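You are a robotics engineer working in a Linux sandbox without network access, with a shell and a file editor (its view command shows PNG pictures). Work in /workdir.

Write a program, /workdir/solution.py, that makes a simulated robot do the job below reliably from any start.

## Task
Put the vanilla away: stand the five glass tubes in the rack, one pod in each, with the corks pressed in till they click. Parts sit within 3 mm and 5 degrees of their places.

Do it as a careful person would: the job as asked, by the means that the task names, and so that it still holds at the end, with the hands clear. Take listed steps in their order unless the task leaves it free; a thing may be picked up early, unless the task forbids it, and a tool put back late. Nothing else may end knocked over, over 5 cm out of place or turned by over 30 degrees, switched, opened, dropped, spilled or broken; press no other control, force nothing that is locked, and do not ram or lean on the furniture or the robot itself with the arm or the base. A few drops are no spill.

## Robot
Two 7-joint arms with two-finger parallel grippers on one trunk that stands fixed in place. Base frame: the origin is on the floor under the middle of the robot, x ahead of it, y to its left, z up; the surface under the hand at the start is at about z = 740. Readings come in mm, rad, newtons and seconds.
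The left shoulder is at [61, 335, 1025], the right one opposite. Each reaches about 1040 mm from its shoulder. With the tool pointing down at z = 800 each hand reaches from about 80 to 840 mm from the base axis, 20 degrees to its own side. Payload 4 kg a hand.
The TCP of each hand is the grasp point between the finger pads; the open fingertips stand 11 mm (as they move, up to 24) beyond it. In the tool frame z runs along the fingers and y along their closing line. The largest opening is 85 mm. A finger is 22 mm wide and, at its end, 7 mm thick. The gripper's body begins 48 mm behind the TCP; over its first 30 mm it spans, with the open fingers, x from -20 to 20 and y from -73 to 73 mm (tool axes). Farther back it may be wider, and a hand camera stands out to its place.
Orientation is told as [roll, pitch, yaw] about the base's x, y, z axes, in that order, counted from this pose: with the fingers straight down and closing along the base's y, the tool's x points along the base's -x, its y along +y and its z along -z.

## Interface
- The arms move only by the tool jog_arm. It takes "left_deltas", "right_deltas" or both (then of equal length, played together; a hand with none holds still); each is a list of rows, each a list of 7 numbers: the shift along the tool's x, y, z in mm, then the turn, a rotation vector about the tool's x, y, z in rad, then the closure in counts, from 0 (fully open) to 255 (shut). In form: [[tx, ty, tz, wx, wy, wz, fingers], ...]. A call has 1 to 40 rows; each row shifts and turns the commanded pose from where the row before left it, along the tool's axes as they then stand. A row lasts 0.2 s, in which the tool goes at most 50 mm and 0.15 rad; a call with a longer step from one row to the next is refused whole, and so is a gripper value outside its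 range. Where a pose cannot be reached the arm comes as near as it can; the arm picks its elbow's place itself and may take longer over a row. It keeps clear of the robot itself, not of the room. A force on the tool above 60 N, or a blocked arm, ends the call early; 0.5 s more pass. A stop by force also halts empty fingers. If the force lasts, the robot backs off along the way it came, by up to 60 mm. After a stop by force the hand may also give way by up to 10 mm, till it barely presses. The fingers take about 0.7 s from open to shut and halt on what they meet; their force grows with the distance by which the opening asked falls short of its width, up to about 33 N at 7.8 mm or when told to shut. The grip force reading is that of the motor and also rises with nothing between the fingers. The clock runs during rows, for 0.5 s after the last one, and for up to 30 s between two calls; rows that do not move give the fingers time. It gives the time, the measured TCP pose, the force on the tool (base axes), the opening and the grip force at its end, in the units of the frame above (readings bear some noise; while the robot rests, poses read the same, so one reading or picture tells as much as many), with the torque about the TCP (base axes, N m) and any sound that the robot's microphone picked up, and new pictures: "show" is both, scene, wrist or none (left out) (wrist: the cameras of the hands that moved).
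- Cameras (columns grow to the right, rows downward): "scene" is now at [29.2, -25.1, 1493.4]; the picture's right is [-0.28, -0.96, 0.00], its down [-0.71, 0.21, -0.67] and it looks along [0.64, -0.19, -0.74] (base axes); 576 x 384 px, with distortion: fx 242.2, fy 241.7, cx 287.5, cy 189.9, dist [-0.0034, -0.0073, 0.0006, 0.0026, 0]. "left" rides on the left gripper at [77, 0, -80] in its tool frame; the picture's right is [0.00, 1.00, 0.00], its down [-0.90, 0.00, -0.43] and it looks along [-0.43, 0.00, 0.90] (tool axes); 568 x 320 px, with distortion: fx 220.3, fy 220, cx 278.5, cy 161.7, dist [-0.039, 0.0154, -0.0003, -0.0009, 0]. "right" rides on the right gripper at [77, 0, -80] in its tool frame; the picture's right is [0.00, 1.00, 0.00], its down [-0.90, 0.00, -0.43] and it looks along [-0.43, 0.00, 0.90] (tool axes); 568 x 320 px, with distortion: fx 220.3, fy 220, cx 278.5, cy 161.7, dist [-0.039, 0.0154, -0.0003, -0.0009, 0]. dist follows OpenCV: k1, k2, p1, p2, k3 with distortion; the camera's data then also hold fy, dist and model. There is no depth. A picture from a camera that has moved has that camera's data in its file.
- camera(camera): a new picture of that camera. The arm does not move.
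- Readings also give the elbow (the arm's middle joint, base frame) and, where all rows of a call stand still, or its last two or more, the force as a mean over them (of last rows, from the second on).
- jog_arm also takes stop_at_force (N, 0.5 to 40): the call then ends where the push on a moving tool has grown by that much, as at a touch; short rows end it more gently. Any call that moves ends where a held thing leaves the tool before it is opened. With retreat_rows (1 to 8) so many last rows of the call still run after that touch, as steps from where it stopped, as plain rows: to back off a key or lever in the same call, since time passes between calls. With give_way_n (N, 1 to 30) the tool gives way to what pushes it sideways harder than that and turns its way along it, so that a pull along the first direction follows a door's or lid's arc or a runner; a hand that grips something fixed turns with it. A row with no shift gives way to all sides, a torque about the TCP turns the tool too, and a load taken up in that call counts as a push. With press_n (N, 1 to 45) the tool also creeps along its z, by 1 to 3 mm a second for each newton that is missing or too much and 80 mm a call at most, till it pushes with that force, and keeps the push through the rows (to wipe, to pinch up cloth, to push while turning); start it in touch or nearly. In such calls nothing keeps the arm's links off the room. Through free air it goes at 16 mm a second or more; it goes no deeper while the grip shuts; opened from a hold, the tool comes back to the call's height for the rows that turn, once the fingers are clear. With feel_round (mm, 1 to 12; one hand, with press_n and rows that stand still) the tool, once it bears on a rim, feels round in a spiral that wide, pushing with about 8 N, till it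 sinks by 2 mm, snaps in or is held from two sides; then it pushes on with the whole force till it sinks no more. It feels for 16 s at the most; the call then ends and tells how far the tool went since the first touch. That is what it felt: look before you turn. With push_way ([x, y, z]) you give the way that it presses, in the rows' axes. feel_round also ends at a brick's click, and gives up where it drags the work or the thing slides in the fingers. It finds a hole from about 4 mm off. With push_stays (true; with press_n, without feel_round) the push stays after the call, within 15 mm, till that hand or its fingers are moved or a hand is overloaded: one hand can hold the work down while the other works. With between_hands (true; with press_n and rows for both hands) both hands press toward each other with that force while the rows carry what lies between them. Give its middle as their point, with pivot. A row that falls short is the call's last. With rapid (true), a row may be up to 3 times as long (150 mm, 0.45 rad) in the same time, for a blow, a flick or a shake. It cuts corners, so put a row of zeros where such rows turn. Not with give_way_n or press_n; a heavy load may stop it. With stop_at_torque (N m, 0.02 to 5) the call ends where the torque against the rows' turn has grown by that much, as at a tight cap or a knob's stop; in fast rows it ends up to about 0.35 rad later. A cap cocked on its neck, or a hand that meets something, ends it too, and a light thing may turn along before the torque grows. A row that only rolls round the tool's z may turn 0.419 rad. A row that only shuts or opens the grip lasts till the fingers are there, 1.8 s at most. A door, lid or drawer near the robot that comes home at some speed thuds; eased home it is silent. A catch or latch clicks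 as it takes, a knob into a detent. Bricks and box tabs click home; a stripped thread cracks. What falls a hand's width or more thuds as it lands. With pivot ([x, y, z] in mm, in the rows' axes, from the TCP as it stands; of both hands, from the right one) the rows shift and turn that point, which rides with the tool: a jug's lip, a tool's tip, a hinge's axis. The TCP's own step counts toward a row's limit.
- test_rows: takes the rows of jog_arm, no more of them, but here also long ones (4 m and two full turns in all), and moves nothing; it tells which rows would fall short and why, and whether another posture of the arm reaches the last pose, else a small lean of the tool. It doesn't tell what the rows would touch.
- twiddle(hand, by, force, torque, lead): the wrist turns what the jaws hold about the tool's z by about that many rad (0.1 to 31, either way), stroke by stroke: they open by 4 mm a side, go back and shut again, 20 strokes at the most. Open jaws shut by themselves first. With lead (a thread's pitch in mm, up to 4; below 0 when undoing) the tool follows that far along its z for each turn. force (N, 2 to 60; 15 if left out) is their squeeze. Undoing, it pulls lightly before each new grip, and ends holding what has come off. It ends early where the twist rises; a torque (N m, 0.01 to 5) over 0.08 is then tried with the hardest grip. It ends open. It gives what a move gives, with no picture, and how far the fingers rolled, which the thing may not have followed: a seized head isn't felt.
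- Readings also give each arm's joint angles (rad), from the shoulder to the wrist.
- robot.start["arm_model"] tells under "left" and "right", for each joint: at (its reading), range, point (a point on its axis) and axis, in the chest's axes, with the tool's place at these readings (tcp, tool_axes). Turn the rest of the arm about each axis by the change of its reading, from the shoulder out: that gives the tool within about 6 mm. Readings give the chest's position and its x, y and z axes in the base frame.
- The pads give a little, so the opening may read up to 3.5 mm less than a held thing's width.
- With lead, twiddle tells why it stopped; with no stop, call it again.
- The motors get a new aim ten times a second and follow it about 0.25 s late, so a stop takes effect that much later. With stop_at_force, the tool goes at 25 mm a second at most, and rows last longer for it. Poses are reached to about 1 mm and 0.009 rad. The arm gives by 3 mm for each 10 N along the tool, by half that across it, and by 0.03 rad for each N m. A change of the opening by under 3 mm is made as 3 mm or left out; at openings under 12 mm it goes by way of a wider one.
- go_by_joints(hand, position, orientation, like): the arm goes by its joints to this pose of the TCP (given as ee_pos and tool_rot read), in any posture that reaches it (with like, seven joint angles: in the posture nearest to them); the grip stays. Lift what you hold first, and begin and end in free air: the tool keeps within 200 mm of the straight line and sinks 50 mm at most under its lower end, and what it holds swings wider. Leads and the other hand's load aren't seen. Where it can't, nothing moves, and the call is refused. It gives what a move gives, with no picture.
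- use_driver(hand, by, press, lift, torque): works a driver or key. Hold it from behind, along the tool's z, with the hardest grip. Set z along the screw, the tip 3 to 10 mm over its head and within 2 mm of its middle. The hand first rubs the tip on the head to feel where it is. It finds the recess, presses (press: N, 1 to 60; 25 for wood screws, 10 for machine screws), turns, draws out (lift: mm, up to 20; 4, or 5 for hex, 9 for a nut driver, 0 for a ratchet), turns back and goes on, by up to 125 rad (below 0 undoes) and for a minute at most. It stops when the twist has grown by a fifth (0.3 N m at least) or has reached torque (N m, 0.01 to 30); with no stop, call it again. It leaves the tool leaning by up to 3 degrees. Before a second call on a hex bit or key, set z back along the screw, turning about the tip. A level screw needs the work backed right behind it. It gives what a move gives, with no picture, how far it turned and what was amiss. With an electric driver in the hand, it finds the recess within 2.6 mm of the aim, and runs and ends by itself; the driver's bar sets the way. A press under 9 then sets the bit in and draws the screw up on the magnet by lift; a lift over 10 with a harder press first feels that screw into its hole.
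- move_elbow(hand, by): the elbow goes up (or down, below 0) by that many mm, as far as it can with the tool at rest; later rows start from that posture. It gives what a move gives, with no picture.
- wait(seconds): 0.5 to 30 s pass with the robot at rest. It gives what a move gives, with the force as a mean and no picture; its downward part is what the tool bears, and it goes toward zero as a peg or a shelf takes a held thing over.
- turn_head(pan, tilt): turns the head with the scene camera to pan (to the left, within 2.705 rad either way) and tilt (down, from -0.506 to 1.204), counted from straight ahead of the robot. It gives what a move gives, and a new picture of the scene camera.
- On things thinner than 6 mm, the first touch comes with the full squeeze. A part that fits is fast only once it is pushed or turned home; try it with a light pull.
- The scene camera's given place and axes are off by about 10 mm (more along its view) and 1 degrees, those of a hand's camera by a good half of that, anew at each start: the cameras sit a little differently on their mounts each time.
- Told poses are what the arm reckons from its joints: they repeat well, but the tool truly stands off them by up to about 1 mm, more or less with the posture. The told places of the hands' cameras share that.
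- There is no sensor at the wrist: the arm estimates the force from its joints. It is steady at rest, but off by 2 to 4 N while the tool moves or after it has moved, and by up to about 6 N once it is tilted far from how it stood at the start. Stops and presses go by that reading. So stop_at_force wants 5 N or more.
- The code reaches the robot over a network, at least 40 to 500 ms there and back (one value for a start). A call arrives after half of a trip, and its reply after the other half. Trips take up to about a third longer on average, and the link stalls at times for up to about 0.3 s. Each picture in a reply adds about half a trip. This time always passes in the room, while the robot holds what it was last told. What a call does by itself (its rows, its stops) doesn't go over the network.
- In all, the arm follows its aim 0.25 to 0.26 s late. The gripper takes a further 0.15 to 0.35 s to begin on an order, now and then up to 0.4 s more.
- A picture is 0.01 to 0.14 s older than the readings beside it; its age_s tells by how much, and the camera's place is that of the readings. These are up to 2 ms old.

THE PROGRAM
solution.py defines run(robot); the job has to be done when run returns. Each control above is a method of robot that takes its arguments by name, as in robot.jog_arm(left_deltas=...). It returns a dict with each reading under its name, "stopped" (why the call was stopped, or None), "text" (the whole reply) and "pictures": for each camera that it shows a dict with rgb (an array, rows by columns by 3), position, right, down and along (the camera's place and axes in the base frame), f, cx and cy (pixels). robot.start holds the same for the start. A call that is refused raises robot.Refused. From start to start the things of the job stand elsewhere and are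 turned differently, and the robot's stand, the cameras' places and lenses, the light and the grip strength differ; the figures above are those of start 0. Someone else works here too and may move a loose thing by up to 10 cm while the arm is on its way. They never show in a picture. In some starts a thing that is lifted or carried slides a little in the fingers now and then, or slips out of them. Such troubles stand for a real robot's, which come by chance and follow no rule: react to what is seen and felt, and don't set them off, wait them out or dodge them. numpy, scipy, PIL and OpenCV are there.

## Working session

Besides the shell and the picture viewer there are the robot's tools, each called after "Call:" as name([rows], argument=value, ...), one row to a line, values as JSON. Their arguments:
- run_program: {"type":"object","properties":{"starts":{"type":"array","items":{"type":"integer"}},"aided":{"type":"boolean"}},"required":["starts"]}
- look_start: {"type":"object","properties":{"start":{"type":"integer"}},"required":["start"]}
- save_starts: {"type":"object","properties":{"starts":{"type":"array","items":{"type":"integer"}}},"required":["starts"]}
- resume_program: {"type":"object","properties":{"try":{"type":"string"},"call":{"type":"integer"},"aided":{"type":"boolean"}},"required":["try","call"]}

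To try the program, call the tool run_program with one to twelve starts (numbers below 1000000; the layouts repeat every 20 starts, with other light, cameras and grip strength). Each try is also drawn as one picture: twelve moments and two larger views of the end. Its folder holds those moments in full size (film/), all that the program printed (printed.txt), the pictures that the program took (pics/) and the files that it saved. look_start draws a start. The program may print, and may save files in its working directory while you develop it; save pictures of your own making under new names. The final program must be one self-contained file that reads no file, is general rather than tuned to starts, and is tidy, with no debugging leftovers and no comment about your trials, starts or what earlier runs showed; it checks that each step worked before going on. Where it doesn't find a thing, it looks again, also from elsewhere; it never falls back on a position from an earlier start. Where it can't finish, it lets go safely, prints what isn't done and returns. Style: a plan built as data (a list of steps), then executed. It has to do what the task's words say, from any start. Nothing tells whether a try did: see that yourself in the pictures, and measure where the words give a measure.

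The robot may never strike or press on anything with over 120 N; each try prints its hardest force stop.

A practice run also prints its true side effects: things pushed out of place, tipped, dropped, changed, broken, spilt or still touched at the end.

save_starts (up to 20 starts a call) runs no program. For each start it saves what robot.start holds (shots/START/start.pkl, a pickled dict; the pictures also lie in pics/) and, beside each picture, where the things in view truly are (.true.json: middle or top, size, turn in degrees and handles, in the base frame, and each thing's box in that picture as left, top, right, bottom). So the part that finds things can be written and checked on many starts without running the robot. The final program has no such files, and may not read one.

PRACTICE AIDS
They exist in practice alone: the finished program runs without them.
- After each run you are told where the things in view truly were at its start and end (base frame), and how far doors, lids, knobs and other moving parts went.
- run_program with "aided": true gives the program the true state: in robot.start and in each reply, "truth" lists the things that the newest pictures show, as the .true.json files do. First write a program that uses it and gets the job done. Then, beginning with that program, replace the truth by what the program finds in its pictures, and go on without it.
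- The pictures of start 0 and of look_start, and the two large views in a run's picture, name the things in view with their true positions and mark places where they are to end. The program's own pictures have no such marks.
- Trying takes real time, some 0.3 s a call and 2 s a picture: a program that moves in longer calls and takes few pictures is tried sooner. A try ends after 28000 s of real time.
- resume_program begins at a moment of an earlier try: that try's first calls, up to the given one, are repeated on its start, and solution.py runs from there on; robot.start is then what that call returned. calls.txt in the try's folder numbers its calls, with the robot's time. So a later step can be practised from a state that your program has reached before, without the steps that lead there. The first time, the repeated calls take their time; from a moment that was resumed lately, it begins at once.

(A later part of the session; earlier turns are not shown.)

```bash
cd /workdir && ls -la . src tools runs && cat src/a_geometry.py src/b_things.py
```

```text
.:
total 68
drwxr-xr-x  9 agent agent  4096 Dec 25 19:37 .
drwxr-xr-x 22 root  root   4096 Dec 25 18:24 ..
drwxr-xr-x  2 agent agent  4096 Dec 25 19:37 out
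drwxr-xr-x  2 agent agent  4096 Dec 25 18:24 pics
drwxr-xr-x  9 agent agent  4096 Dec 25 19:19 runs
drwxr-xr-x 22 agent agent  4096 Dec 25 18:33 shots
-rw-r--r--  1 agent agent 24955 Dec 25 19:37 solution.py
drwxr-xr-x  2 agent agent  4096 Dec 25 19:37 src
drwxr-xr-x  3 agent agent  4096 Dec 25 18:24 start0
drwxr-xr-x  2 agent agent  4096 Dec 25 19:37 tools

runs:
total 36
drwxr-xr-x 9 agent agent 4096 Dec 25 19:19 .
drwxr-xr-x 9 agent agent 4096 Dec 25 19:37 ..
drwxr-xr-x 3 agent agent 4096 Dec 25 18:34 002_start0
drwxr-xr-x 4 agent agent 4096 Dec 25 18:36 003_start0
drwxr-xr-x 4 agent agent 4096 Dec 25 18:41 004_start0
drwxr-xr-x 4 agent agent 4096 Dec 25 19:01 005_start0
drwxr-xr-x 4 agent agent 4096 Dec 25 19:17 006_start0
drwxr-xr-x 4 agent agent 4096 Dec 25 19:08 006_start1
drwxr-xr-x 4 agent agent 4096 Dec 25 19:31 007_start0

src:
total 40
drwxr-xr-x 2 agent agent  4096 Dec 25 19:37 .
drwxr-xr-x 9 agent agent  4096 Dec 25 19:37 ..
-rw-r--r-- 1 agent agent  1527 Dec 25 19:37 a_geometry.py
-rw-r--r-- 1 agent agent  3005 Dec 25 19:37 b_things.py
-rw-r--r-- 1 agent agent  9823 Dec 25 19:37 c_arm.py
-rw-r--r-- 1 agent agent 10600 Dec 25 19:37 x_aided.py

tools:
total 72
drwxr-xr-x 2 agent agent 4096 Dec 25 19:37 .
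drwxr-xr-x 9 agent agent 4096 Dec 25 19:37 ..
-rw-r--r-- 1 agent agent 8990 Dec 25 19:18 aided1.py
-rw-r--r-- 1 agent agent 1684 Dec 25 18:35 base.py
-rw-r--r-- 1 agent agent 4886 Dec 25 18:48 core.py
-rw-r--r-- 1 agent agent 3081 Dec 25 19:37 fake.py
-rw-r--r-- 1 agent agent 2209 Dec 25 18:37 geo.py
-rw-r--r-- 1 agent agent 1301 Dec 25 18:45 k1.py
-rw-r--r-- 1 agent agent  672 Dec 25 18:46 k2.py
-rw-r--r-- 1 agent agent 1176 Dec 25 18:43 kin.py
-rw-r--r-- 1 agent agent  771 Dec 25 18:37 m1.py
-rw-r--r-- 1 agent agent  857 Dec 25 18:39 m2.py
-rw-r--r-- 1 agent agent  249 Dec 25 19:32 m3.py
-rw-r--r-- 1 agent agent  956 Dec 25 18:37 sheet.py
-rw-r--r-- 1 agent agent  774 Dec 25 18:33 summ.py
import math
import warnings
from dataclasses import dataclass, replace
from functools import lru_cache

import cv2
import numpy as np
from scipy.spatial.transform import Rotation

UP = np.array([0.0, 0.0, 1.0])
SIDES = ("left", "right")


class Setback(Exception):
    """A step did not work out; it may be tried again."""


# ---------------------------------------------------------------- geometry

def unit(v):
    v = np.asarray(v, float)
    return v / np.maximum(np.linalg.norm(v, axis=-1, keepdims=True), 1e-9)


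def dist(a, b):
    return float(np.linalg.norm(np.subtract(a, b)))


def heading(deg):
    return np.array([math.cos(math.radians(deg)), math.sin(math.radians(deg)), 0.0])


def azimuth(v):
    return math.degrees(math.atan2(v[1], v[0]))


def angle(a, b):
    return math.degrees(math.acos(np.clip(unit(a) @ unit(b), -1, 1)))


def spin(vector):
    """The rotation matrix of a rotation vector."""
    return cv2.Rodrigues(np.asarray(vector, float))[0]


def spin_of(matrix):
    return Rotation.from_matrix(matrix).as_rotvec()


def turn(axis, deg):
    return spin(unit(axis) * math.radians(deg))


def at_height(p, z):
    return np.array([p[0], p[1], z], float)


def tool_axes(az, tilt=0.0, roll=0.0):
    """Fingers leaning `tilt` from straight down toward `az`; at no roll the camera is on that side."""
    t, h = math.radians(tilt), heading(az)
    z, x = h * math.sin(t) - UP * math.cos(t), h * math.cos(t) + UP * math.sin(t)
    return np.column_stack([x, np.cross(z, x), z]) @ turn(UP, roll)


# ---------------------------------------------------------------- the things (mm)

TABLE = 740.0
HOLE_PITCH, RACK_TOP, RACK_FLOOR = 48.0, 88.0, 18.0
RACK_BOXES = (((0, 0, 9), (45, 135, 9)), ((0, 0, 83.5), (22, 135, 4.5)), ((0, 0, 21), (22, 135, 3)),
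              ((0, 129, 48.5), (22, 6, 30.5)), ((0, -129, 48.5), (22, 6, 30.5)))
HALF_LENGTH = {"tube": 80.0, "pod": 67.0, "cork": 13.5}
RADIUS = {"tube": 11.7, "pod": 4.0, "cork": 13.5}
MOUTH = RACK_FLOOR + 2 * HALF_LENGTH["tube"]


@dataclass(eq=False)
class Part:
    """A tube, pod or cork; `axis` points to the end that belongs on top."""
    kind: str
    centre: np.ndarray
    axis: np.ndarray

    def along(self, s):
        return self.centre + np.multiply.outer(s, self.axis)

    @property
    def foot(self):
        return self.along(-HALF_LENGTH[self.kind])

    def from_tool(self, p, R):
        return Part(self.kind, p + R @ self.centre, R @ self.axis)

    def to_tool(self, p, R):
        return Part(self.kind, R.T @ (self.centre - p), R.T @ self.axis)

    def gap(self, points):
        s = (points - self.centre) @ self.axis
        across = np.linalg.norm(points - self.along(s), axis=-1) - RADIUS[self.kind]
        return solid_gap(np.stack([across, np.abs(s) - HALF_LENGTH[self.kind]], -1))

    def cloud(self):
        half, r = HALF_LENGTH[self.kind], RADIUS[self.kind]
        ring = np.vstack([square_to(self.axis), -square_to(self.axis)]) * r
        return (self.along(np.linspace(-half, half, 9))[:, None] + ring).reshape(-1, 3)


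@dataclass(eq=False)
class Rack:
    """`origin` is the middle of its foot, `normal` the azimuth that points away from its front."""
    origin: np.ndarray
    normal: float

    def axes(self):
        return turn(UP, self.normal)

    def hole(self, k, height=RACK_TOP):
        """A point on the axis of hole k, counted from the right."""
        return self.origin + self.axes() @ [0, (k - 2) * HOLE_PITCH, height]

    def tube(self, k):
        return Part("tube", self.hole(k, MOUTH - HALF_LENGTH["tube"]), UP)

    def gap(self, points):
        local = (points - self.origin) @ self.axes()
        return np.minimum(solid_gap(np.abs(local - [0, 0, 9]) - [45, 135, 9]),
                          solid_gap(np.abs(local - [0, 0, 44]) - [22, 135, 44]))


@dataclass(eq=False)
class Limb:
    """A rod with round ends that stands for a piece of the other arm."""
    start: np.ndarray
    end: np.ndarray
    radius: float

    def gap(self, points):
        span = self.end - self.start
        s = np.clip((points - self.start) @ span / (span @ span), 0, 1)
        return np.linalg.norm(points - self.start - s[:, None] * span, axis=-1) - self.radius


def solid_gap(excess):
    return np.linalg.norm(np.maximum(excess, 0), axis=-1) + np.minimum(excess.max(axis=-1), 0)


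def square_to(axis):
    """Two unit vectors square to the axis and to each other."""
    u = unit(np.cross(axis, UP if abs(axis[2]) < 0.9 else [1.0, 0, 0]))
    return np.array([u, np.cross(axis, u)])
```

```bash
cd /workdir && cat src/c_arm.py
```

```text
# ---------------------------------------------------------------- the arms

TOOL_AT_REST = np.diag([-1.0, 1.0, -1.0])
MIRROR = {"left": np.eye(3), "right": np.diag([1.0, -1.0, 1.0])}
OUTWARD = {"left": 1, "right": -1}
SHOULDER = np.array([60.0, 330.0, 1025.0])
UPPER_ARM, FOREARM, HAND = 421.0, 314.0, 310.0
REACH = (275.0, 722.0)
JOINT_LIMITS = np.array([2.9, 2.1, 2.9, 2.45, 2.7, 1.92, 2.8])
FULL_OPENING, FINGERTIP, PINCH = 85.0, 23.5, 14.0


def arm_frames(side, q):
    """TCP, tool axes, elbow and wrist for these joint angles."""
    y = np.array([0.0, 1.0, 0.0])
    R = spin(-q[0] * UP) @ spin(q[1] * y) @ spin(q[2] * UP)
    elbow = SHOULDER + UPPER_ARM * R[:, 2]
    R = R @ spin(q[3] * y)
    wrist = elbow + FOREARM * R[:, 2]
    R = R @ spin(q[4] * UP) @ spin(q[5] * y) @ spin((q[6] + math.pi) * UP)
    M = MIRROR[side]
    return M @ (wrist + HAND * R[:, 2]), M @ R @ M, M @ elbow, M @ wrist


def posture(side, p, R):
    """Comfortable joint angles for a pose, with the elbow up and out; None if there are none."""
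    def twist(a, b, about):
        return math.atan2(np.cross(a, b) @ about, a @ b)

    M = MIRROR[side]
    p, R = M @ p, M @ R @ M
    z = R[:, 2]
    wrist = p - z * HAND
    span, line = dist(wrist, SHOULDER), unit(wrist - SHOULDER)
    if not REACH[0] <= span <= REACH[1] + 1:
        return None
    along = (UPPER_ARM ** 2 - FOREARM ** 2 + span ** 2) / (2 * span)
    up = unit(UP - line * line[2]) * math.sqrt(UPPER_ARM ** 2 - along ** 2)
    for swivel in (30, 45, 15, 60):
        elbow = SHOULDER + line * along + turn(line, -swivel) @ up
        upper, fore = unit(elbow - SHOULDER), unit(wrist - elbow)
        hinge2, hinge4 = unit(np.cross(UP, upper)), unit(np.cross(upper, fore))
        options = []
        for bend in (1, -1):
            hinge6 = bend * unit(np.cross(fore, z))
            q = np.array([-math.atan2(upper[1], upper[0]), math.acos(upper[2]), twist(hinge2, hinge4, upper),
                          math.acos(upper @ fore), twist(hinge4, hinge6, fore),
                          bend * math.radians(angle(fore, z)), twist(hinge6, -R[:, 1], z)])
            if np.all(np.abs(q) < JOINT_LIMITS):
                options.append(q)
        if options:
            return min(options, key=lambda q: 2 * q[4] ** 2 + q[6] ** 2)
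    return None


def within_reach(side, p, R):
    """The place p, drawn level toward the shoulder as far as the arm's length asks."""
    offset = p - R[:, 2] * HAND - MIRROR[side] @ SHOULDER
    level = np.linalg.norm(offset[:2])
    limit = math.sqrt(max(REACH[1] ** 2 - offset[2] ** 2, 0))
    return p - at_height(offset, 0) * max(0.0, 1 - limit / level)


def shift_joints(side, q, p):
    """Joint angles like q that put the TCP at p; only shoulder and elbow change."""
    q, free = q.copy(), [0, 1, 3]
    for _ in range(15):
        here = arm_frames(side, q)[0]
        if dist(here, p) < 1:
            break
        J = np.column_stack([arm_frames(side, q + 1e-3 * np.eye(7)[i])[0] - here for i in free]) * 1e3
        q[free] += np.clip(np.linalg.solve(J.T @ J + 100 * np.eye(3), J.T @ (p - here)), -0.2, 0.2)
    return q


def straight(start, end, step):
    """Poses along a straight move, without the first."""
    (p0, R0), (p1, R1) = start, end
    w = spin_of(R0.T @ R1)
    n = max(1, math.ceil(max(dist(p0, p1) / step, np.linalg.norm(w) / 0.13)))
    return [(p0 + (p1 - p0) * i / n, R0 @ spin(w * i / n)) for i in range(1, n + 1)]


@lru_cache(maxsize=None)
def hand_cloud(opening):
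    """Points on the surface of a hand with its camera, in the tool frame."""
    def block(x, y, z, pitch=11.0):
        grids = [np.linspace(a, b, 1 + math.ceil(abs(b - a) / pitch)) for a, b in (x, y, z)]
        points = np.stack(np.meshgrid(*grids), -1).reshape(-1, 3)
        return points[((points == points.min(0)) | (points == points.max(0))).any(1)]

    w = opening / 2
    link = np.linspace([0, w + 31, -25], [0, 62 + w / 6, -72], 6)
    finger = np.vstack([block((-11, 11), (w, w + 7), (12, FINGERTIP)), block((-11, 11), (w, w + 11), (-15, 12)),
                        block((-14, 14), (w, w + 31), (-35, -20), 14), link + [8, 0, 0], link - [8, 0, 0]])
    wrist = [heading(a) * (38 if z > -140 else 46) + UP * z for a in range(0, 360, 24) for z in range(-310, -90, 21)]
    return np.vstack([finger, finger * [1, -1, 1], block((-20, 20), (-42, 42), (-100, -48), 16), wrist,
                      block((62, 100), (-18, 18), (-122, -86), 14), block((45, 87), (-48, 48), (-178, -148), 16),
                      block((-57, -35), (-20, 20), (-127, -86), 14)])


def clearance(poses, cloud, obstacles):
    points = np.vstack([p + cloud @ R.T for p, R in poses])
    return min((float(thing.gap(points).min()) for thing in obstacles), default=math.inf)


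class Arm:
    """One arm. It keeps track of the commanded pose, which the rows of jog_arm build on."""

    def __init__(self, robot, side):
        self.robot, self.side, self.reply = robot, side, robot.start
        self.aim, self.opening, self.held = self.pose(), FULL_OPENING, None

    def read(self, name):
        return np.array(self.reply[f"{self.side}_{name}"], float)

    def pose(self):
        return self.read("ee_pos"), Rotation.from_euler("xyz", self.read("tool_rot")).as_matrix() @ TOOL_AT_REST

    def miss(self):
        (p, R), (p_aim, R_aim) = self.pose(), self.aim
        return dist(p, p_aim), float(np.linalg.norm(spin_of(R.T @ R_aim)))

    def cloud(self):
        if self.held is None:
            return hand_cloud(round(self.opening))
        return np.vstack([hand_cloud(round(2 * RADIUS[self.held.kind])), self.held.cloud()])

    def limbs(self):
        p, R = self.pose()
        wrist = p - R[:, 2] * HAND
        spread = R[:, 1] * max(28.0, float(self.read("width")) / 2)
        limbs = [Limb(self.read("elbow"), wrist, 52), Limb(wrist, p - R[:, 2] * 110, 48),
                 Limb(p + R @ [-35, 0, -105], p + R @ [78, 0, -105], 30),
                 Limb(p + R @ [65, -28, -163], p + R @ [65, 28, -163], 28),
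                 Limb(p - R[:, 2] * 60 + spread, p - R[:, 2] * 60 - spread, 40),
                 Limb(p - R[:, 2] * 60, p + R[:, 2] * 5, 24)]
        return limbs + ([self.held.from_tool(p, R)] if self.held else [])

    def follow(self, poses, **options):
        """Go through the poses, a row each. Tells why the move stopped early, if it did."""
        closure = round(255 * (1 - self.opening / FULL_OPENING))
        for first in range(0, len(poses), 40):
            rows, (p0, R0) = [], self.aim
            for p1, R1 in poses[first:first + 40]:
                rows.append([*(R0.T @ (p1 - p0)).tolist(), *spin_of(R0.T @ R1).tolist(), closure])
                p0, R0 = p1, R1
            self.reply = self.robot.jog_arm(**{f"{self.side}_deltas": rows}, **options)
            stopped = self.reply["stopped"]
            if stopped and "row's line" in stopped:
                way = unit(p0 - self.aim[0])
                self.aim = (self.aim[0] + way * (way @ (self.pose()[0] - self.aim[0])), R0)
            else:
                self.aim = self.pose() if stopped else (p0, R0)
            if stopped:
                return stopped
        return None

    def slide(self, p, R=None, step=40.0, **options):
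        return self.follow(straight(self.aim, (p, self.aim[1] if R is None else R), step), **options)

    def grip(self, opening):
        self.opening = opening
        self.follow([self.aim])
        return float(self.read("width"))

    def by_joints(self, p, R, q):
        with warnings.catch_warnings():
            warnings.simplefilter("ignore")
            angles = Rotation.from_matrix(R @ TOOL_AT_REST).as_euler("xyz")
        self.reply = self.robot.go_by_joints(hand=self.side, position=p.tolist(), orientation=angles.tolist(),
                                             like=q.tolist())
        self.aim = self.pose() if self.reply["stopped"] else (p, R)
        return self.reply["stopped"]

    def sweep(self, p, R, height):
        """A way to the pose that rises to `height`, crosses while the wrist's joints turn evenly, and sinks."""
        (p0, R0), side = self.aim, self.side
        start = (within_reach(side, at_height(p0, max(p0[2], height)), R0), R0)
        end = (within_reach(side, at_height(p, max(p[2], height)), R), R)
        q0, q1 = shift_joints(side, self.read("joint angles"), start[0]), posture(side, *end)
        if q1 is None:
            return None
        if np.linalg.norm(spin_of(R0.T @ R)) < 0.7 and np.abs(q1 - q0)[4:].max() < 1.5:
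            cross = straight(start, end, 45.0)
        else:
            w0, w1 = (spin_of(arm_frames(side, q)[1].T @ axes) for q, axes in ((q0, R0), (q1, R)))
            cross = [start]
            for t in np.linspace(0, 1, 9)[1:]:
                place = start[0] + (end[0] - start[0]) * t
                axes = arm_frames(side, shift_joints(side, q0 + (q1 - q0) * t, place))[1]
                cross.append((place, axes @ spin(w0 + (w1 - w0) * t)))
            cross = evenly(cross)
        rise = straight(self.aim, start, 45.0) if dist(p0, start[0]) > 1 else []
        sink = straight(end, (p, R), 40.0) if dist(p, end[0]) > 1 else []
        return rise, cross, sink


def evenly(corners):
    """Rows of even length through a list of poses, without the first."""
    legs = list(zip(corners, corners[1:]))
    cost = np.cumsum([0] + [max(dist(a[0], b[0]) / 45, np.linalg.norm(spin_of(a[1].T @ b[1])) / 0.13, 1e-6)
                            for a, b in legs])
    poses = []
    for s in np.linspace(0, cost[-1], math.ceil(cost[-1]) + 1)[1:]:
        i = min(int(np.searchsorted(cost, s)), len(legs)) - 1
        ((p0, R0), (p1, R1)), t = legs[i], (s - cost[i]) / (cost[i + 1] - cost[i])
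        poses.append((p0 + (p1 - p0) * t, R0 @ spin(spin_of(R0.T @ R1) * t)))
    return poses
```

```bash
cd /workdir && cat src/x_aided.py; cat tools/fake.py
```

```text
import pickle
KIND = {'glass tube': 'tube', 'whole vanilla pod': 'pod', 'cork stopper': 'cork', 'tube rack': 'rack'}
class Spy:
    def __init__(s, robot):
        s.r, s.start, s.Refused = robot, robot.start, robot.Refused; s.n = 0; s.truth = robot.start.get('truth'); s.last = dict(robot.start); s.tag = ''; s.shots = []; s.rel = {}
    def __getattr__(s, name):
        def call(**kw):
            rep = getattr(s.r, name)(**kw); s.n += 1
            s.last.update({k: v for k, v in rep.items() if k != 'pictures'})
            side = kw.get('hand') or kw.get('camera') or ('left' if 'left_deltas' in kw else 'right')
            if name == 'camera':
                pic = dict(rep['pictures'][side]); pic['png'] = cv2.imencode('.png', pic.pop('rgb'))[1]
                pickle.dump(dict(pic=pic, cam=side, tag=s.tag, truth=rep.get('truth'), readings={k: v for k, v in s.last.items() if k not in ('text', 'truth', 'arm_model')}), open(f'v{s.n:04d}_{s.tag}_{side}.pkl', 'wb'))
            elif name != 'test_rows':
                print(s.n, rep['time_s'], name[:3], side[0], s.tag, len(kw.get(side + '_deltas', [])), rep[side + '_ee_pos'], 'w', rep[side + '_width'], 'F', rep[side + '_wrist_force'], np.round(rep[side + '_joint angles'], 2).tolist(), (rep['stopped'] or '')[:110], {k: v for k, v in rep.items() if k == 'heard' or 'short' in k or 'reach' in k} or '')
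            T = rep.get('truth')
            if T and s.truth and len(T) == len(s.truth):
                for i, (a, b) in enumerate(zip(s.truth, T)):
                    held = None
                    for h in SIDES:
                        p = np.array(s.last[h + '_ee_pos']); R = Rotation.from_euler('xyz', s.last[h + '_tool_rot']).as_matrix() @ TOOL_AT_REST
                        loc = R.T @ (b['centre'] - p)
                        if s.last[h + '_grasp_force'] > 5 and s.last[h + '_width'] > 2 and np.linalg.norm(loc) < 70 and abs(loc[1]) < 8 and b['name'] != 'tube rack' and abs(s.last[h + '_width'] - b['size'][0]) < 3: held = (loc, angle(R[:, 0], UP))
                    if held:
                        if i not in s.rel or dist(s.rel[i], held[0]) > 1.6 or abs(b['tilt'] - a['tilt']) > 1: print('      HELD' if i not in s.rel or dist(s.rel[i], held[0]) <= 1.6 else '      SLID', i, KIND[b['name']], held[0].round(1), 'tilt', b['tilt'], 'tool x from up %.1f' % held[1]); s.rel[i] = held[0]
                    else:
                        s.rel.pop(i, None)
                        if dist(a['centre'], b['centre']) > 1.8 or abs(a['tilt'] - b['tilt']) > 1: print('      MOVED', i, KIND[b['name']], a['centre'], a['yaw'], a['tilt'], '->', b['centre'], b['yaw'], b['tilt'])
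            if T and len(T) == 16: s.truth = T
            return rep
        return call

class Job:
    def __init__(s, robot):
        s.robot = robot; s.arms = {h: Arm(robot, h) for h in SIDES}; s.skip = set(); s.refresh()
    def refresh(s):
        s.parts = []
        for i, t in enumerate(s.robot.truth):
            k = KIND[t['name']]; c = np.array(t['centre'])
            if k == 'rack': s.rack = Rack(at_height(c, TABLE), t['yaw'] + 90); continue
            a = math.radians(t['tilt']); c[2] = np.mean(t['foot_top_z'])
            P = Part(k, c, heading(t['yaw'] + 90) * math.sin(a) + UP * math.cos(a)); P.i = i; s.parts.append(P)
    def loose(s, kind):
        s.refresh(); return [P for P in s.parts if P.kind == kind and P.centre[2] < 790 and P.i not in s.skip]
    def obstacles(s, arm, but=None):
        other = s.arms['left' if arm.side == 'right' else 'right']
        return [s.rack] + [P for P in s.parts if but is None or P.i != but.i] + other.limbs()
    def shot(s, cam, tag):
        s.robot.tag = tag; s.robot.camera(camera=cam)
    def travel(s, arm, p, R, but=None):
        s.refresh(); obs = s.obstacles(arm, but); cloud = arm.cloud()
        for h in np.arange(min(p[2], arm.aim[0][2]), 1130, 20):
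            way = arm.sweep(p, R, h)
            if way and clearance(way[1], cloud, obs) > 18 and min((a + cloud @ B.T)[:, 2].min() for a, B in way[1]) > 795: break
        else: raise Setback('no way')
        r = arm.follow(way[0] + way[1] + way[2])
        if r: raise Setback(r)
        q = posture(arm.side, p, R)
        print('     planned', q.round(2).tolist(), 'miss', np.round(arm.miss(), 3), 'h', h)
        if arm.miss()[0] > 5 or arm.miss()[1] > .04: arm.by_joints(p, R, q)
        if abs(arm.read('joint angles')[2] + .7) > .75: arm.by_joints(p, R, q)
    def watch(s, side, hole, tag):
        arm = s.arms[side]; o = OUTWARD[side]
        R = tool_axes(s.rack.normal - o * 50, 40, o * 90)
        cam = hole - heading(s.rack.normal - o * 45) * 185 + UP * 190
        s.robot.tag = 'watch'; arm.opening = 10; s.travel(arm, cam - R @ [77, 0, -80], R)
    def park(s, side):
        s.robot.tag = 'park'; s.travel(s.arms[side], np.array([470, OUTWARD[side] * 420, 1000.0]), tool_axes(0, 15))
    def pick(s, arm, kind, choose):
        for _ in range(4):
            P = choose(); s.robot.tag = 'look_' + kind
            view = tool_axes(0, 15); v = within_reach(arm.side, at_height(P.centre, 880) + [0, 0, 0], view)
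            g = s.grasp(arm, P)
            if g is None: s.skip.add(P.i); raise Setback('no grasp')
            p, R, w = g; arm.opening = w
            s.travel(arm, within_reach(arm.side, p + UP * 70, R), R); s.shot(arm.side, 'pre_' + kind)
            Q = [Q for Q in s.loose(kind) if Q.i == P.i][0]
            if dist(Q.centre, P.centre) < 2: break
        r = arm.slide(p, step=25)
        if r: raise Setback(r)
        s.shot(arm.side, 'at_' + kind)
        s.robot.tag = 'grip'
        if arm.grip(0) < 3: raise Setback('empty')
        arm.held = P.to_tool(*arm.pose()); return P
    def grasp(s, arm, P):
        obs = s.obstacles(arm, P); az = azimuth(P.axis); opts = []
        if P.kind == 'cork':
            if P.axis[2] < .9: return None
            for tilt in (12, 0):
                for a in (0, 30, -30, 60, -60, 90, -90):
                    R = tool_axes(a, tilt); opts.append((P.along(6) - R[:, 2] * PINCH, R, 38))
        else:
            for roll in (0, 8, -8, 14, -14):
                R = turn(P.axis, roll) @ tool_axes(az, 0); opts.append((P.along(25 if P.kind == 'tube' else 27) - R[:, 2] * PINCH, R, 35 if P.kind == 'tube' else 22))
        for need in (6, 3):
            for p, R, w in opts:
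                if posture(arm.side, p, R) is not None and clearance([(p, R), (p + UP * 20, R), (p + UP * 45, R)], hand_cloud(w), obs) > need: return p, R, w
    def over(s, arm, foot, azs):
        for az in azs:
            H = arm.held; tilt = 90 - math.degrees(math.atan2(-H.axis[2], H.axis[0]))
            R = tool_axes(az, tilt); p = foot - R @ H.foot
            if posture(arm.side, p, R) is not None and posture(arm.side, p - UP * (20 if H.kind == 'cork' else 80), R) is not None: return p, R
        raise Setback('no place')
    def item(s, kind, k):
        side = 'left' if kind == 'tube' else 'right'; o = OUTWARD[side]; arm = s.arms[side]; eye = 'right' if kind == 'tube' else 'left'
        if not s.loose(kind): return
        P = s.pick(arm, kind, lambda: min(s.loose(kind), key=lambda P: o * P.centre[1]))
        s.robot.tag = 'lift'
        r = arm.slide(within_reach(side, arm.aim[0] + UP * 45, arm.aim[1]))
        if r: raise Setback(r)
        s.shot(side, 'lifted_' + kind)
        level = RACK_TOP if kind == 'tube' else MOUTH
        azs = [s.rack.normal - o * a for a in ((45, 55, 65, 75) if kind != 'cork' else (40, 55, 20))]
        s.watch(eye, s.rack.hole(k, level if kind != 'cork' else level - 50), kind)
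        s.robot.tag = 'carry'; s.travel(arm, *s.over(arm, s.rack.hole(k, level + 22), azs), but=P)
        s.shot(side, 'held_' + kind); s.shot(eye, 'seen_' + kind)
        s.refresh(); Q = [Q for Q in s.parts if Q.i == P.i][0]
        s.robot.tag = 'insert'
        p, R = arm.aim; off = at_height(s.rack.hole(k) - Q.centre, 0) if Q.axis[2] > .9995 else np.zeros(3)
        if np.linalg.norm(off) < 1.5: off *= 0
        r = arm.slide(p + off - UP * 14)
        if r: raise Setback(r)
        p = arm.aim[0]
        if kind == 'tube': arm.slide(p - UP * 82, step=10, stop_at_force=7)
        if kind == 'pod': arm.slide(at_height(p, 935), step=10, stop_at_force=7)
        if kind == 'cork':
            arm.slide(p - UP * 23, step=4, stop_at_force=7)
            for _ in range(7):
                arm.slide(arm.aim[0] - UP * (8 if _ == 0 else 3), step=3)
                if 'snap' in arm.reply.get('heard', ''): break
            arm.aim = (arm.aim[0], R); arm.slide(at_height(arm.aim[0], arm.pose()[0][2] + 1))
        s.robot.tag = 'release'; arm.held = None; arm.grip({'tube': 32, 'pod': 18, 'cork': 35}[kind])
        arm.slide(arm.aim[0] + (UP * 45 if kind == 'cork' else -R[:, 2] * 40 + UP * 10))
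        s.shot(side, 'placed_' + kind)
        if k in (1, 3): s.shot(eye, 'after_' + kind)

def run(robot):
    np.set_printoptions(suppress=True)
    robot = Spy(robot); J = Job(robot); L, Rr = J.arms['left'], J.arms['right']
    for side in SIDES:
        robot.tag = 'start'; A = J.arms[side]
        J.travel(A, np.array([520, OUTWARD[side] * 290, 1020.0]), tool_axes(0, 20)); J.shot(side, 'survey')
    J.shot('scene', 'survey')
    for side in SIDES:
        A = J.arms[side]; o = OUTWARD[side]; c = J.rack.hole(2)
        for az, tilt, roll, d in ((-o * 20, 15, 0, 230), (-o * 40, 20, o * 80, 230), (-o * 30, 20, -o * 70, 230), (-o * 50, 60, 0, 210)):
            R = tool_axes(az, tilt, roll); look = R @ unit([-.3, 0, .95]); robot.tag = 'calib'
            p = c - look * d - R @ [77, 0, -80]
            if posture(side, p, R) is None: print('   no posture', az, tilt, roll); continue
            try: J.travel(A, p, R); J.shot(side, 'calib')
            except Setback as e: print('SETBACK', e)
        J.park(side)
    for kind, order in (('tube', range(5)), ('pod', range(4, -1, -1)), ('cork', range(5))):
        for k in order:
            for attempt in range(2):
                try: J.item(kind, k); break
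                except Setback as e:
                    print('SETBACK', kind, k, e)
                    for cam in ('scene', 'left', 'right'): J.shot(cam, 'trouble')
                    A = L if kind == 'tube' else Rr
                    if A.read('width') > 3 and A.held is not None: print('holding; quit'); return
                    A.held = None; A.grip(30); A.slide(A.aim[0] + UP * 30)
        J.park('left'); J.park('right')
        for cam in ('scene', 'right'): J.shot(cam, 'done_' + kind)
    print([(KIND[t['name']], t['centre'], t['tilt']) for t in robot.truth])
# kinematic stand-in for dry runs of the motion code (no physics)
import sys, json, pickle, numpy as np, os
sys.path.insert(0,'/workdir/tools'); import kin
from scipy.spatial.transform import Rotation as Rot
R0=np.diag([-1.,1,-1])
class Refused(Exception): pass
class Fake:
    Refused=Refused
    def __init__(s,n):
        s.start=pickle.load(open(f'/workdir/shots/{n}/start.pkl','rb'))
        s.T=json.load(open(f'/workdir/shots/{n}/pics/000_scene.true.json'))['things']; s.start['truth']=json.loads(json.dumps(s.T))
        s.q={h:np.array(s.start[h+'_joint angles']) for h in ('left','right')}; s.cmd={h:list(kin.fk(h,s.q[h])[:2]) for h in s.q}; s.w={h:85. for h in s.q}; s.t=0; s.held={}
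        for h in s.q: s.cmd[h]=[np.array(s.start[h+'_ee_pos']),Rot.from_euler('xyz',s.start[h+'_tool_rot']).as_matrix()@R0]
    def rep(s):
        r={'stopped':None,'time_s':round(s.t,1),'text':'','pictures':{}}
        for h in s.q:
            P,R,pts,_=kin.fk(h,s.q[h])
            r.update({h+'_ee_pos':P.round(1).tolist(),h+'_tool_rot':Rot.from_matrix(R@R0).as_euler('xyz').tolist(),h+'_width':s.w[h],h+'_grasp_force':0,h+'_wrist_force':[0,0,0],h+'_joint angles':s.q[h].tolist(),h+'_elbow':pts[3].tolist()})
            if h in s.held:
                t,c,a=s.held[h]; c=P+R@c; a=R@a; t['centre']=c.round(1).tolist(); t['tilt']=round(np.degrees(np.arccos(min(1,a[2])))); t['foot_top_z']=[c[2],c[2]]; t['yaw']=np.degrees(np.arctan2(a[1],a[0]))-90
        r['truth']=json.loads(json.dumps(s.T)); return r
    def camera(s,camera): r=s.rep(); r['pictures']={camera:s.start['pictures'][camera]}; return r
    def jog_arm(s,**kw):
        h='left' if 'left_deltas' in kw else 'right'; rows=kw[h+'_deltas']; assert 1<=len(rows)<=40
        for r in rows:
            assert np.linalg.norm(r[:3])<=50 and np.linalg.norm(r[3:6])<=.15,r
            p,R=s.cmd[h]; s.cmd[h]=[p+R@r[:3],R@Rot.from_rotvec(r[3:6]).as_matrix()]
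            s.q[h]=kin.ik(h,*s.cmd[h],s.q[h],it=15)[0]; s.t+=.2
        s.t+=.6; w=85*(1-rows[-1][6]/255); p,R=s.cmd[h]
        if w==0 and h not in s.held:
            t=min(s.T,key=lambda t:np.linalg.norm(t['centre']-p)); a=np.radians([t['tilt'],t['yaw']+90])
            s.held[h]=(t,R.T@(t['centre']-p),R.T@[np.sin(a[0])*np.cos(a[1]),np.sin(a[0])*np.sin(a[1]),np.cos(a[0])]); s.w[h]=t['size'][0]
        if w>0:
            if h in s.held:
                t=s.held.pop(h)[0]; z={'g':838,'w':829,'c':920}[t['name'][0]]; t['centre'][2]=z; t['foot_top_z']=[z,z]
            s.w[h]=w
        r=s.rep()
        if h in s.held and s.held[h][0]['name'][0]=='c' and 850<s.held[h][0]['centre'][2]<915: r['heard']='snap'
        return r
    def go_by_joints(s,hand,position,orientation,like):
        s.cmd[hand]=[np.array(position),Rot.from_euler('xyz',orientation).as_matrix()@R0]; s.q[hand]=kin.ik(hand,*s.cmd[hand],like)[0]; s.t+=3; return s.rep()
if __name__=='__main__':
    import runpy,warnings; warnings.simplefilter('ignore')
    os.makedirs('/tmp/fk',exist_ok=True); os.chdir('/tmp/fk')
    runpy.run_path('/workdir/solution.py')['run'](Fake(int(sys.argv[1])))
```

```bash
cd /workdir && for n in 2 3 4 5 6 7 8 9 10 11 12 13; do ( timeout 250 python tools/fake.py $n > /tmp/fake_$n.txt 2>&1; echo "$n rc $? $(grep -c SETBACK /tmp/fake_$n.txt) setbacks; $(grep -E 'SETBACK|no posture|Error' /tmp/fake_$n.txt | tr '\n' ';' | cut -c1-200); last t $(grep -E '^[0-9]+ ' /tmp/fake_$n.txt | tail -1 | cut -d' ' -f1-2)" ) & if (( n % 2 == 1 )); then wait; fi; done; wait
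```

```text
2 rc 0 1 setbacks; SETBACK cork 4 no place;; last t 281 328.8
3 rc 0 0 setbacks; ; last t 293 346.8
4 rc 0 1 setbacks; SETBACK cork 1 no grasp;; last t 279 330.2
5 rc 0 1 setbacks; SETBACK cork 4 no place;; last t 282 336.8
6 rc 0 1 setbacks; SETBACK cork 0 no way;; last t 206 262.0
7 rc 0 0 setbacks;    no posture -50 60 0;   no posture 50 60 0;; last t 290 346.6
8 rc 0 0 setbacks; ; last t 292 343.6
9 rc 0 0 setbacks; ; last t 295 352.8
11 rc 0 1 setbacks;    no posture -50 60 0;   no posture 50 60 0;SETBACK cork 4 no grasp;; last t 275 321.4
10 rc 0 0 setbacks;    no posture -50 60 0;   no posture 50 60 0;; last t 289 343.4
13 rc 0 1 setbacks; SETBACK cork 3 no grasp;; last t 282 337.6
12 rc 0 0 setbacks;    no posture -50 60 0;   no posture 50 60 0;; last t 289 341.4
```

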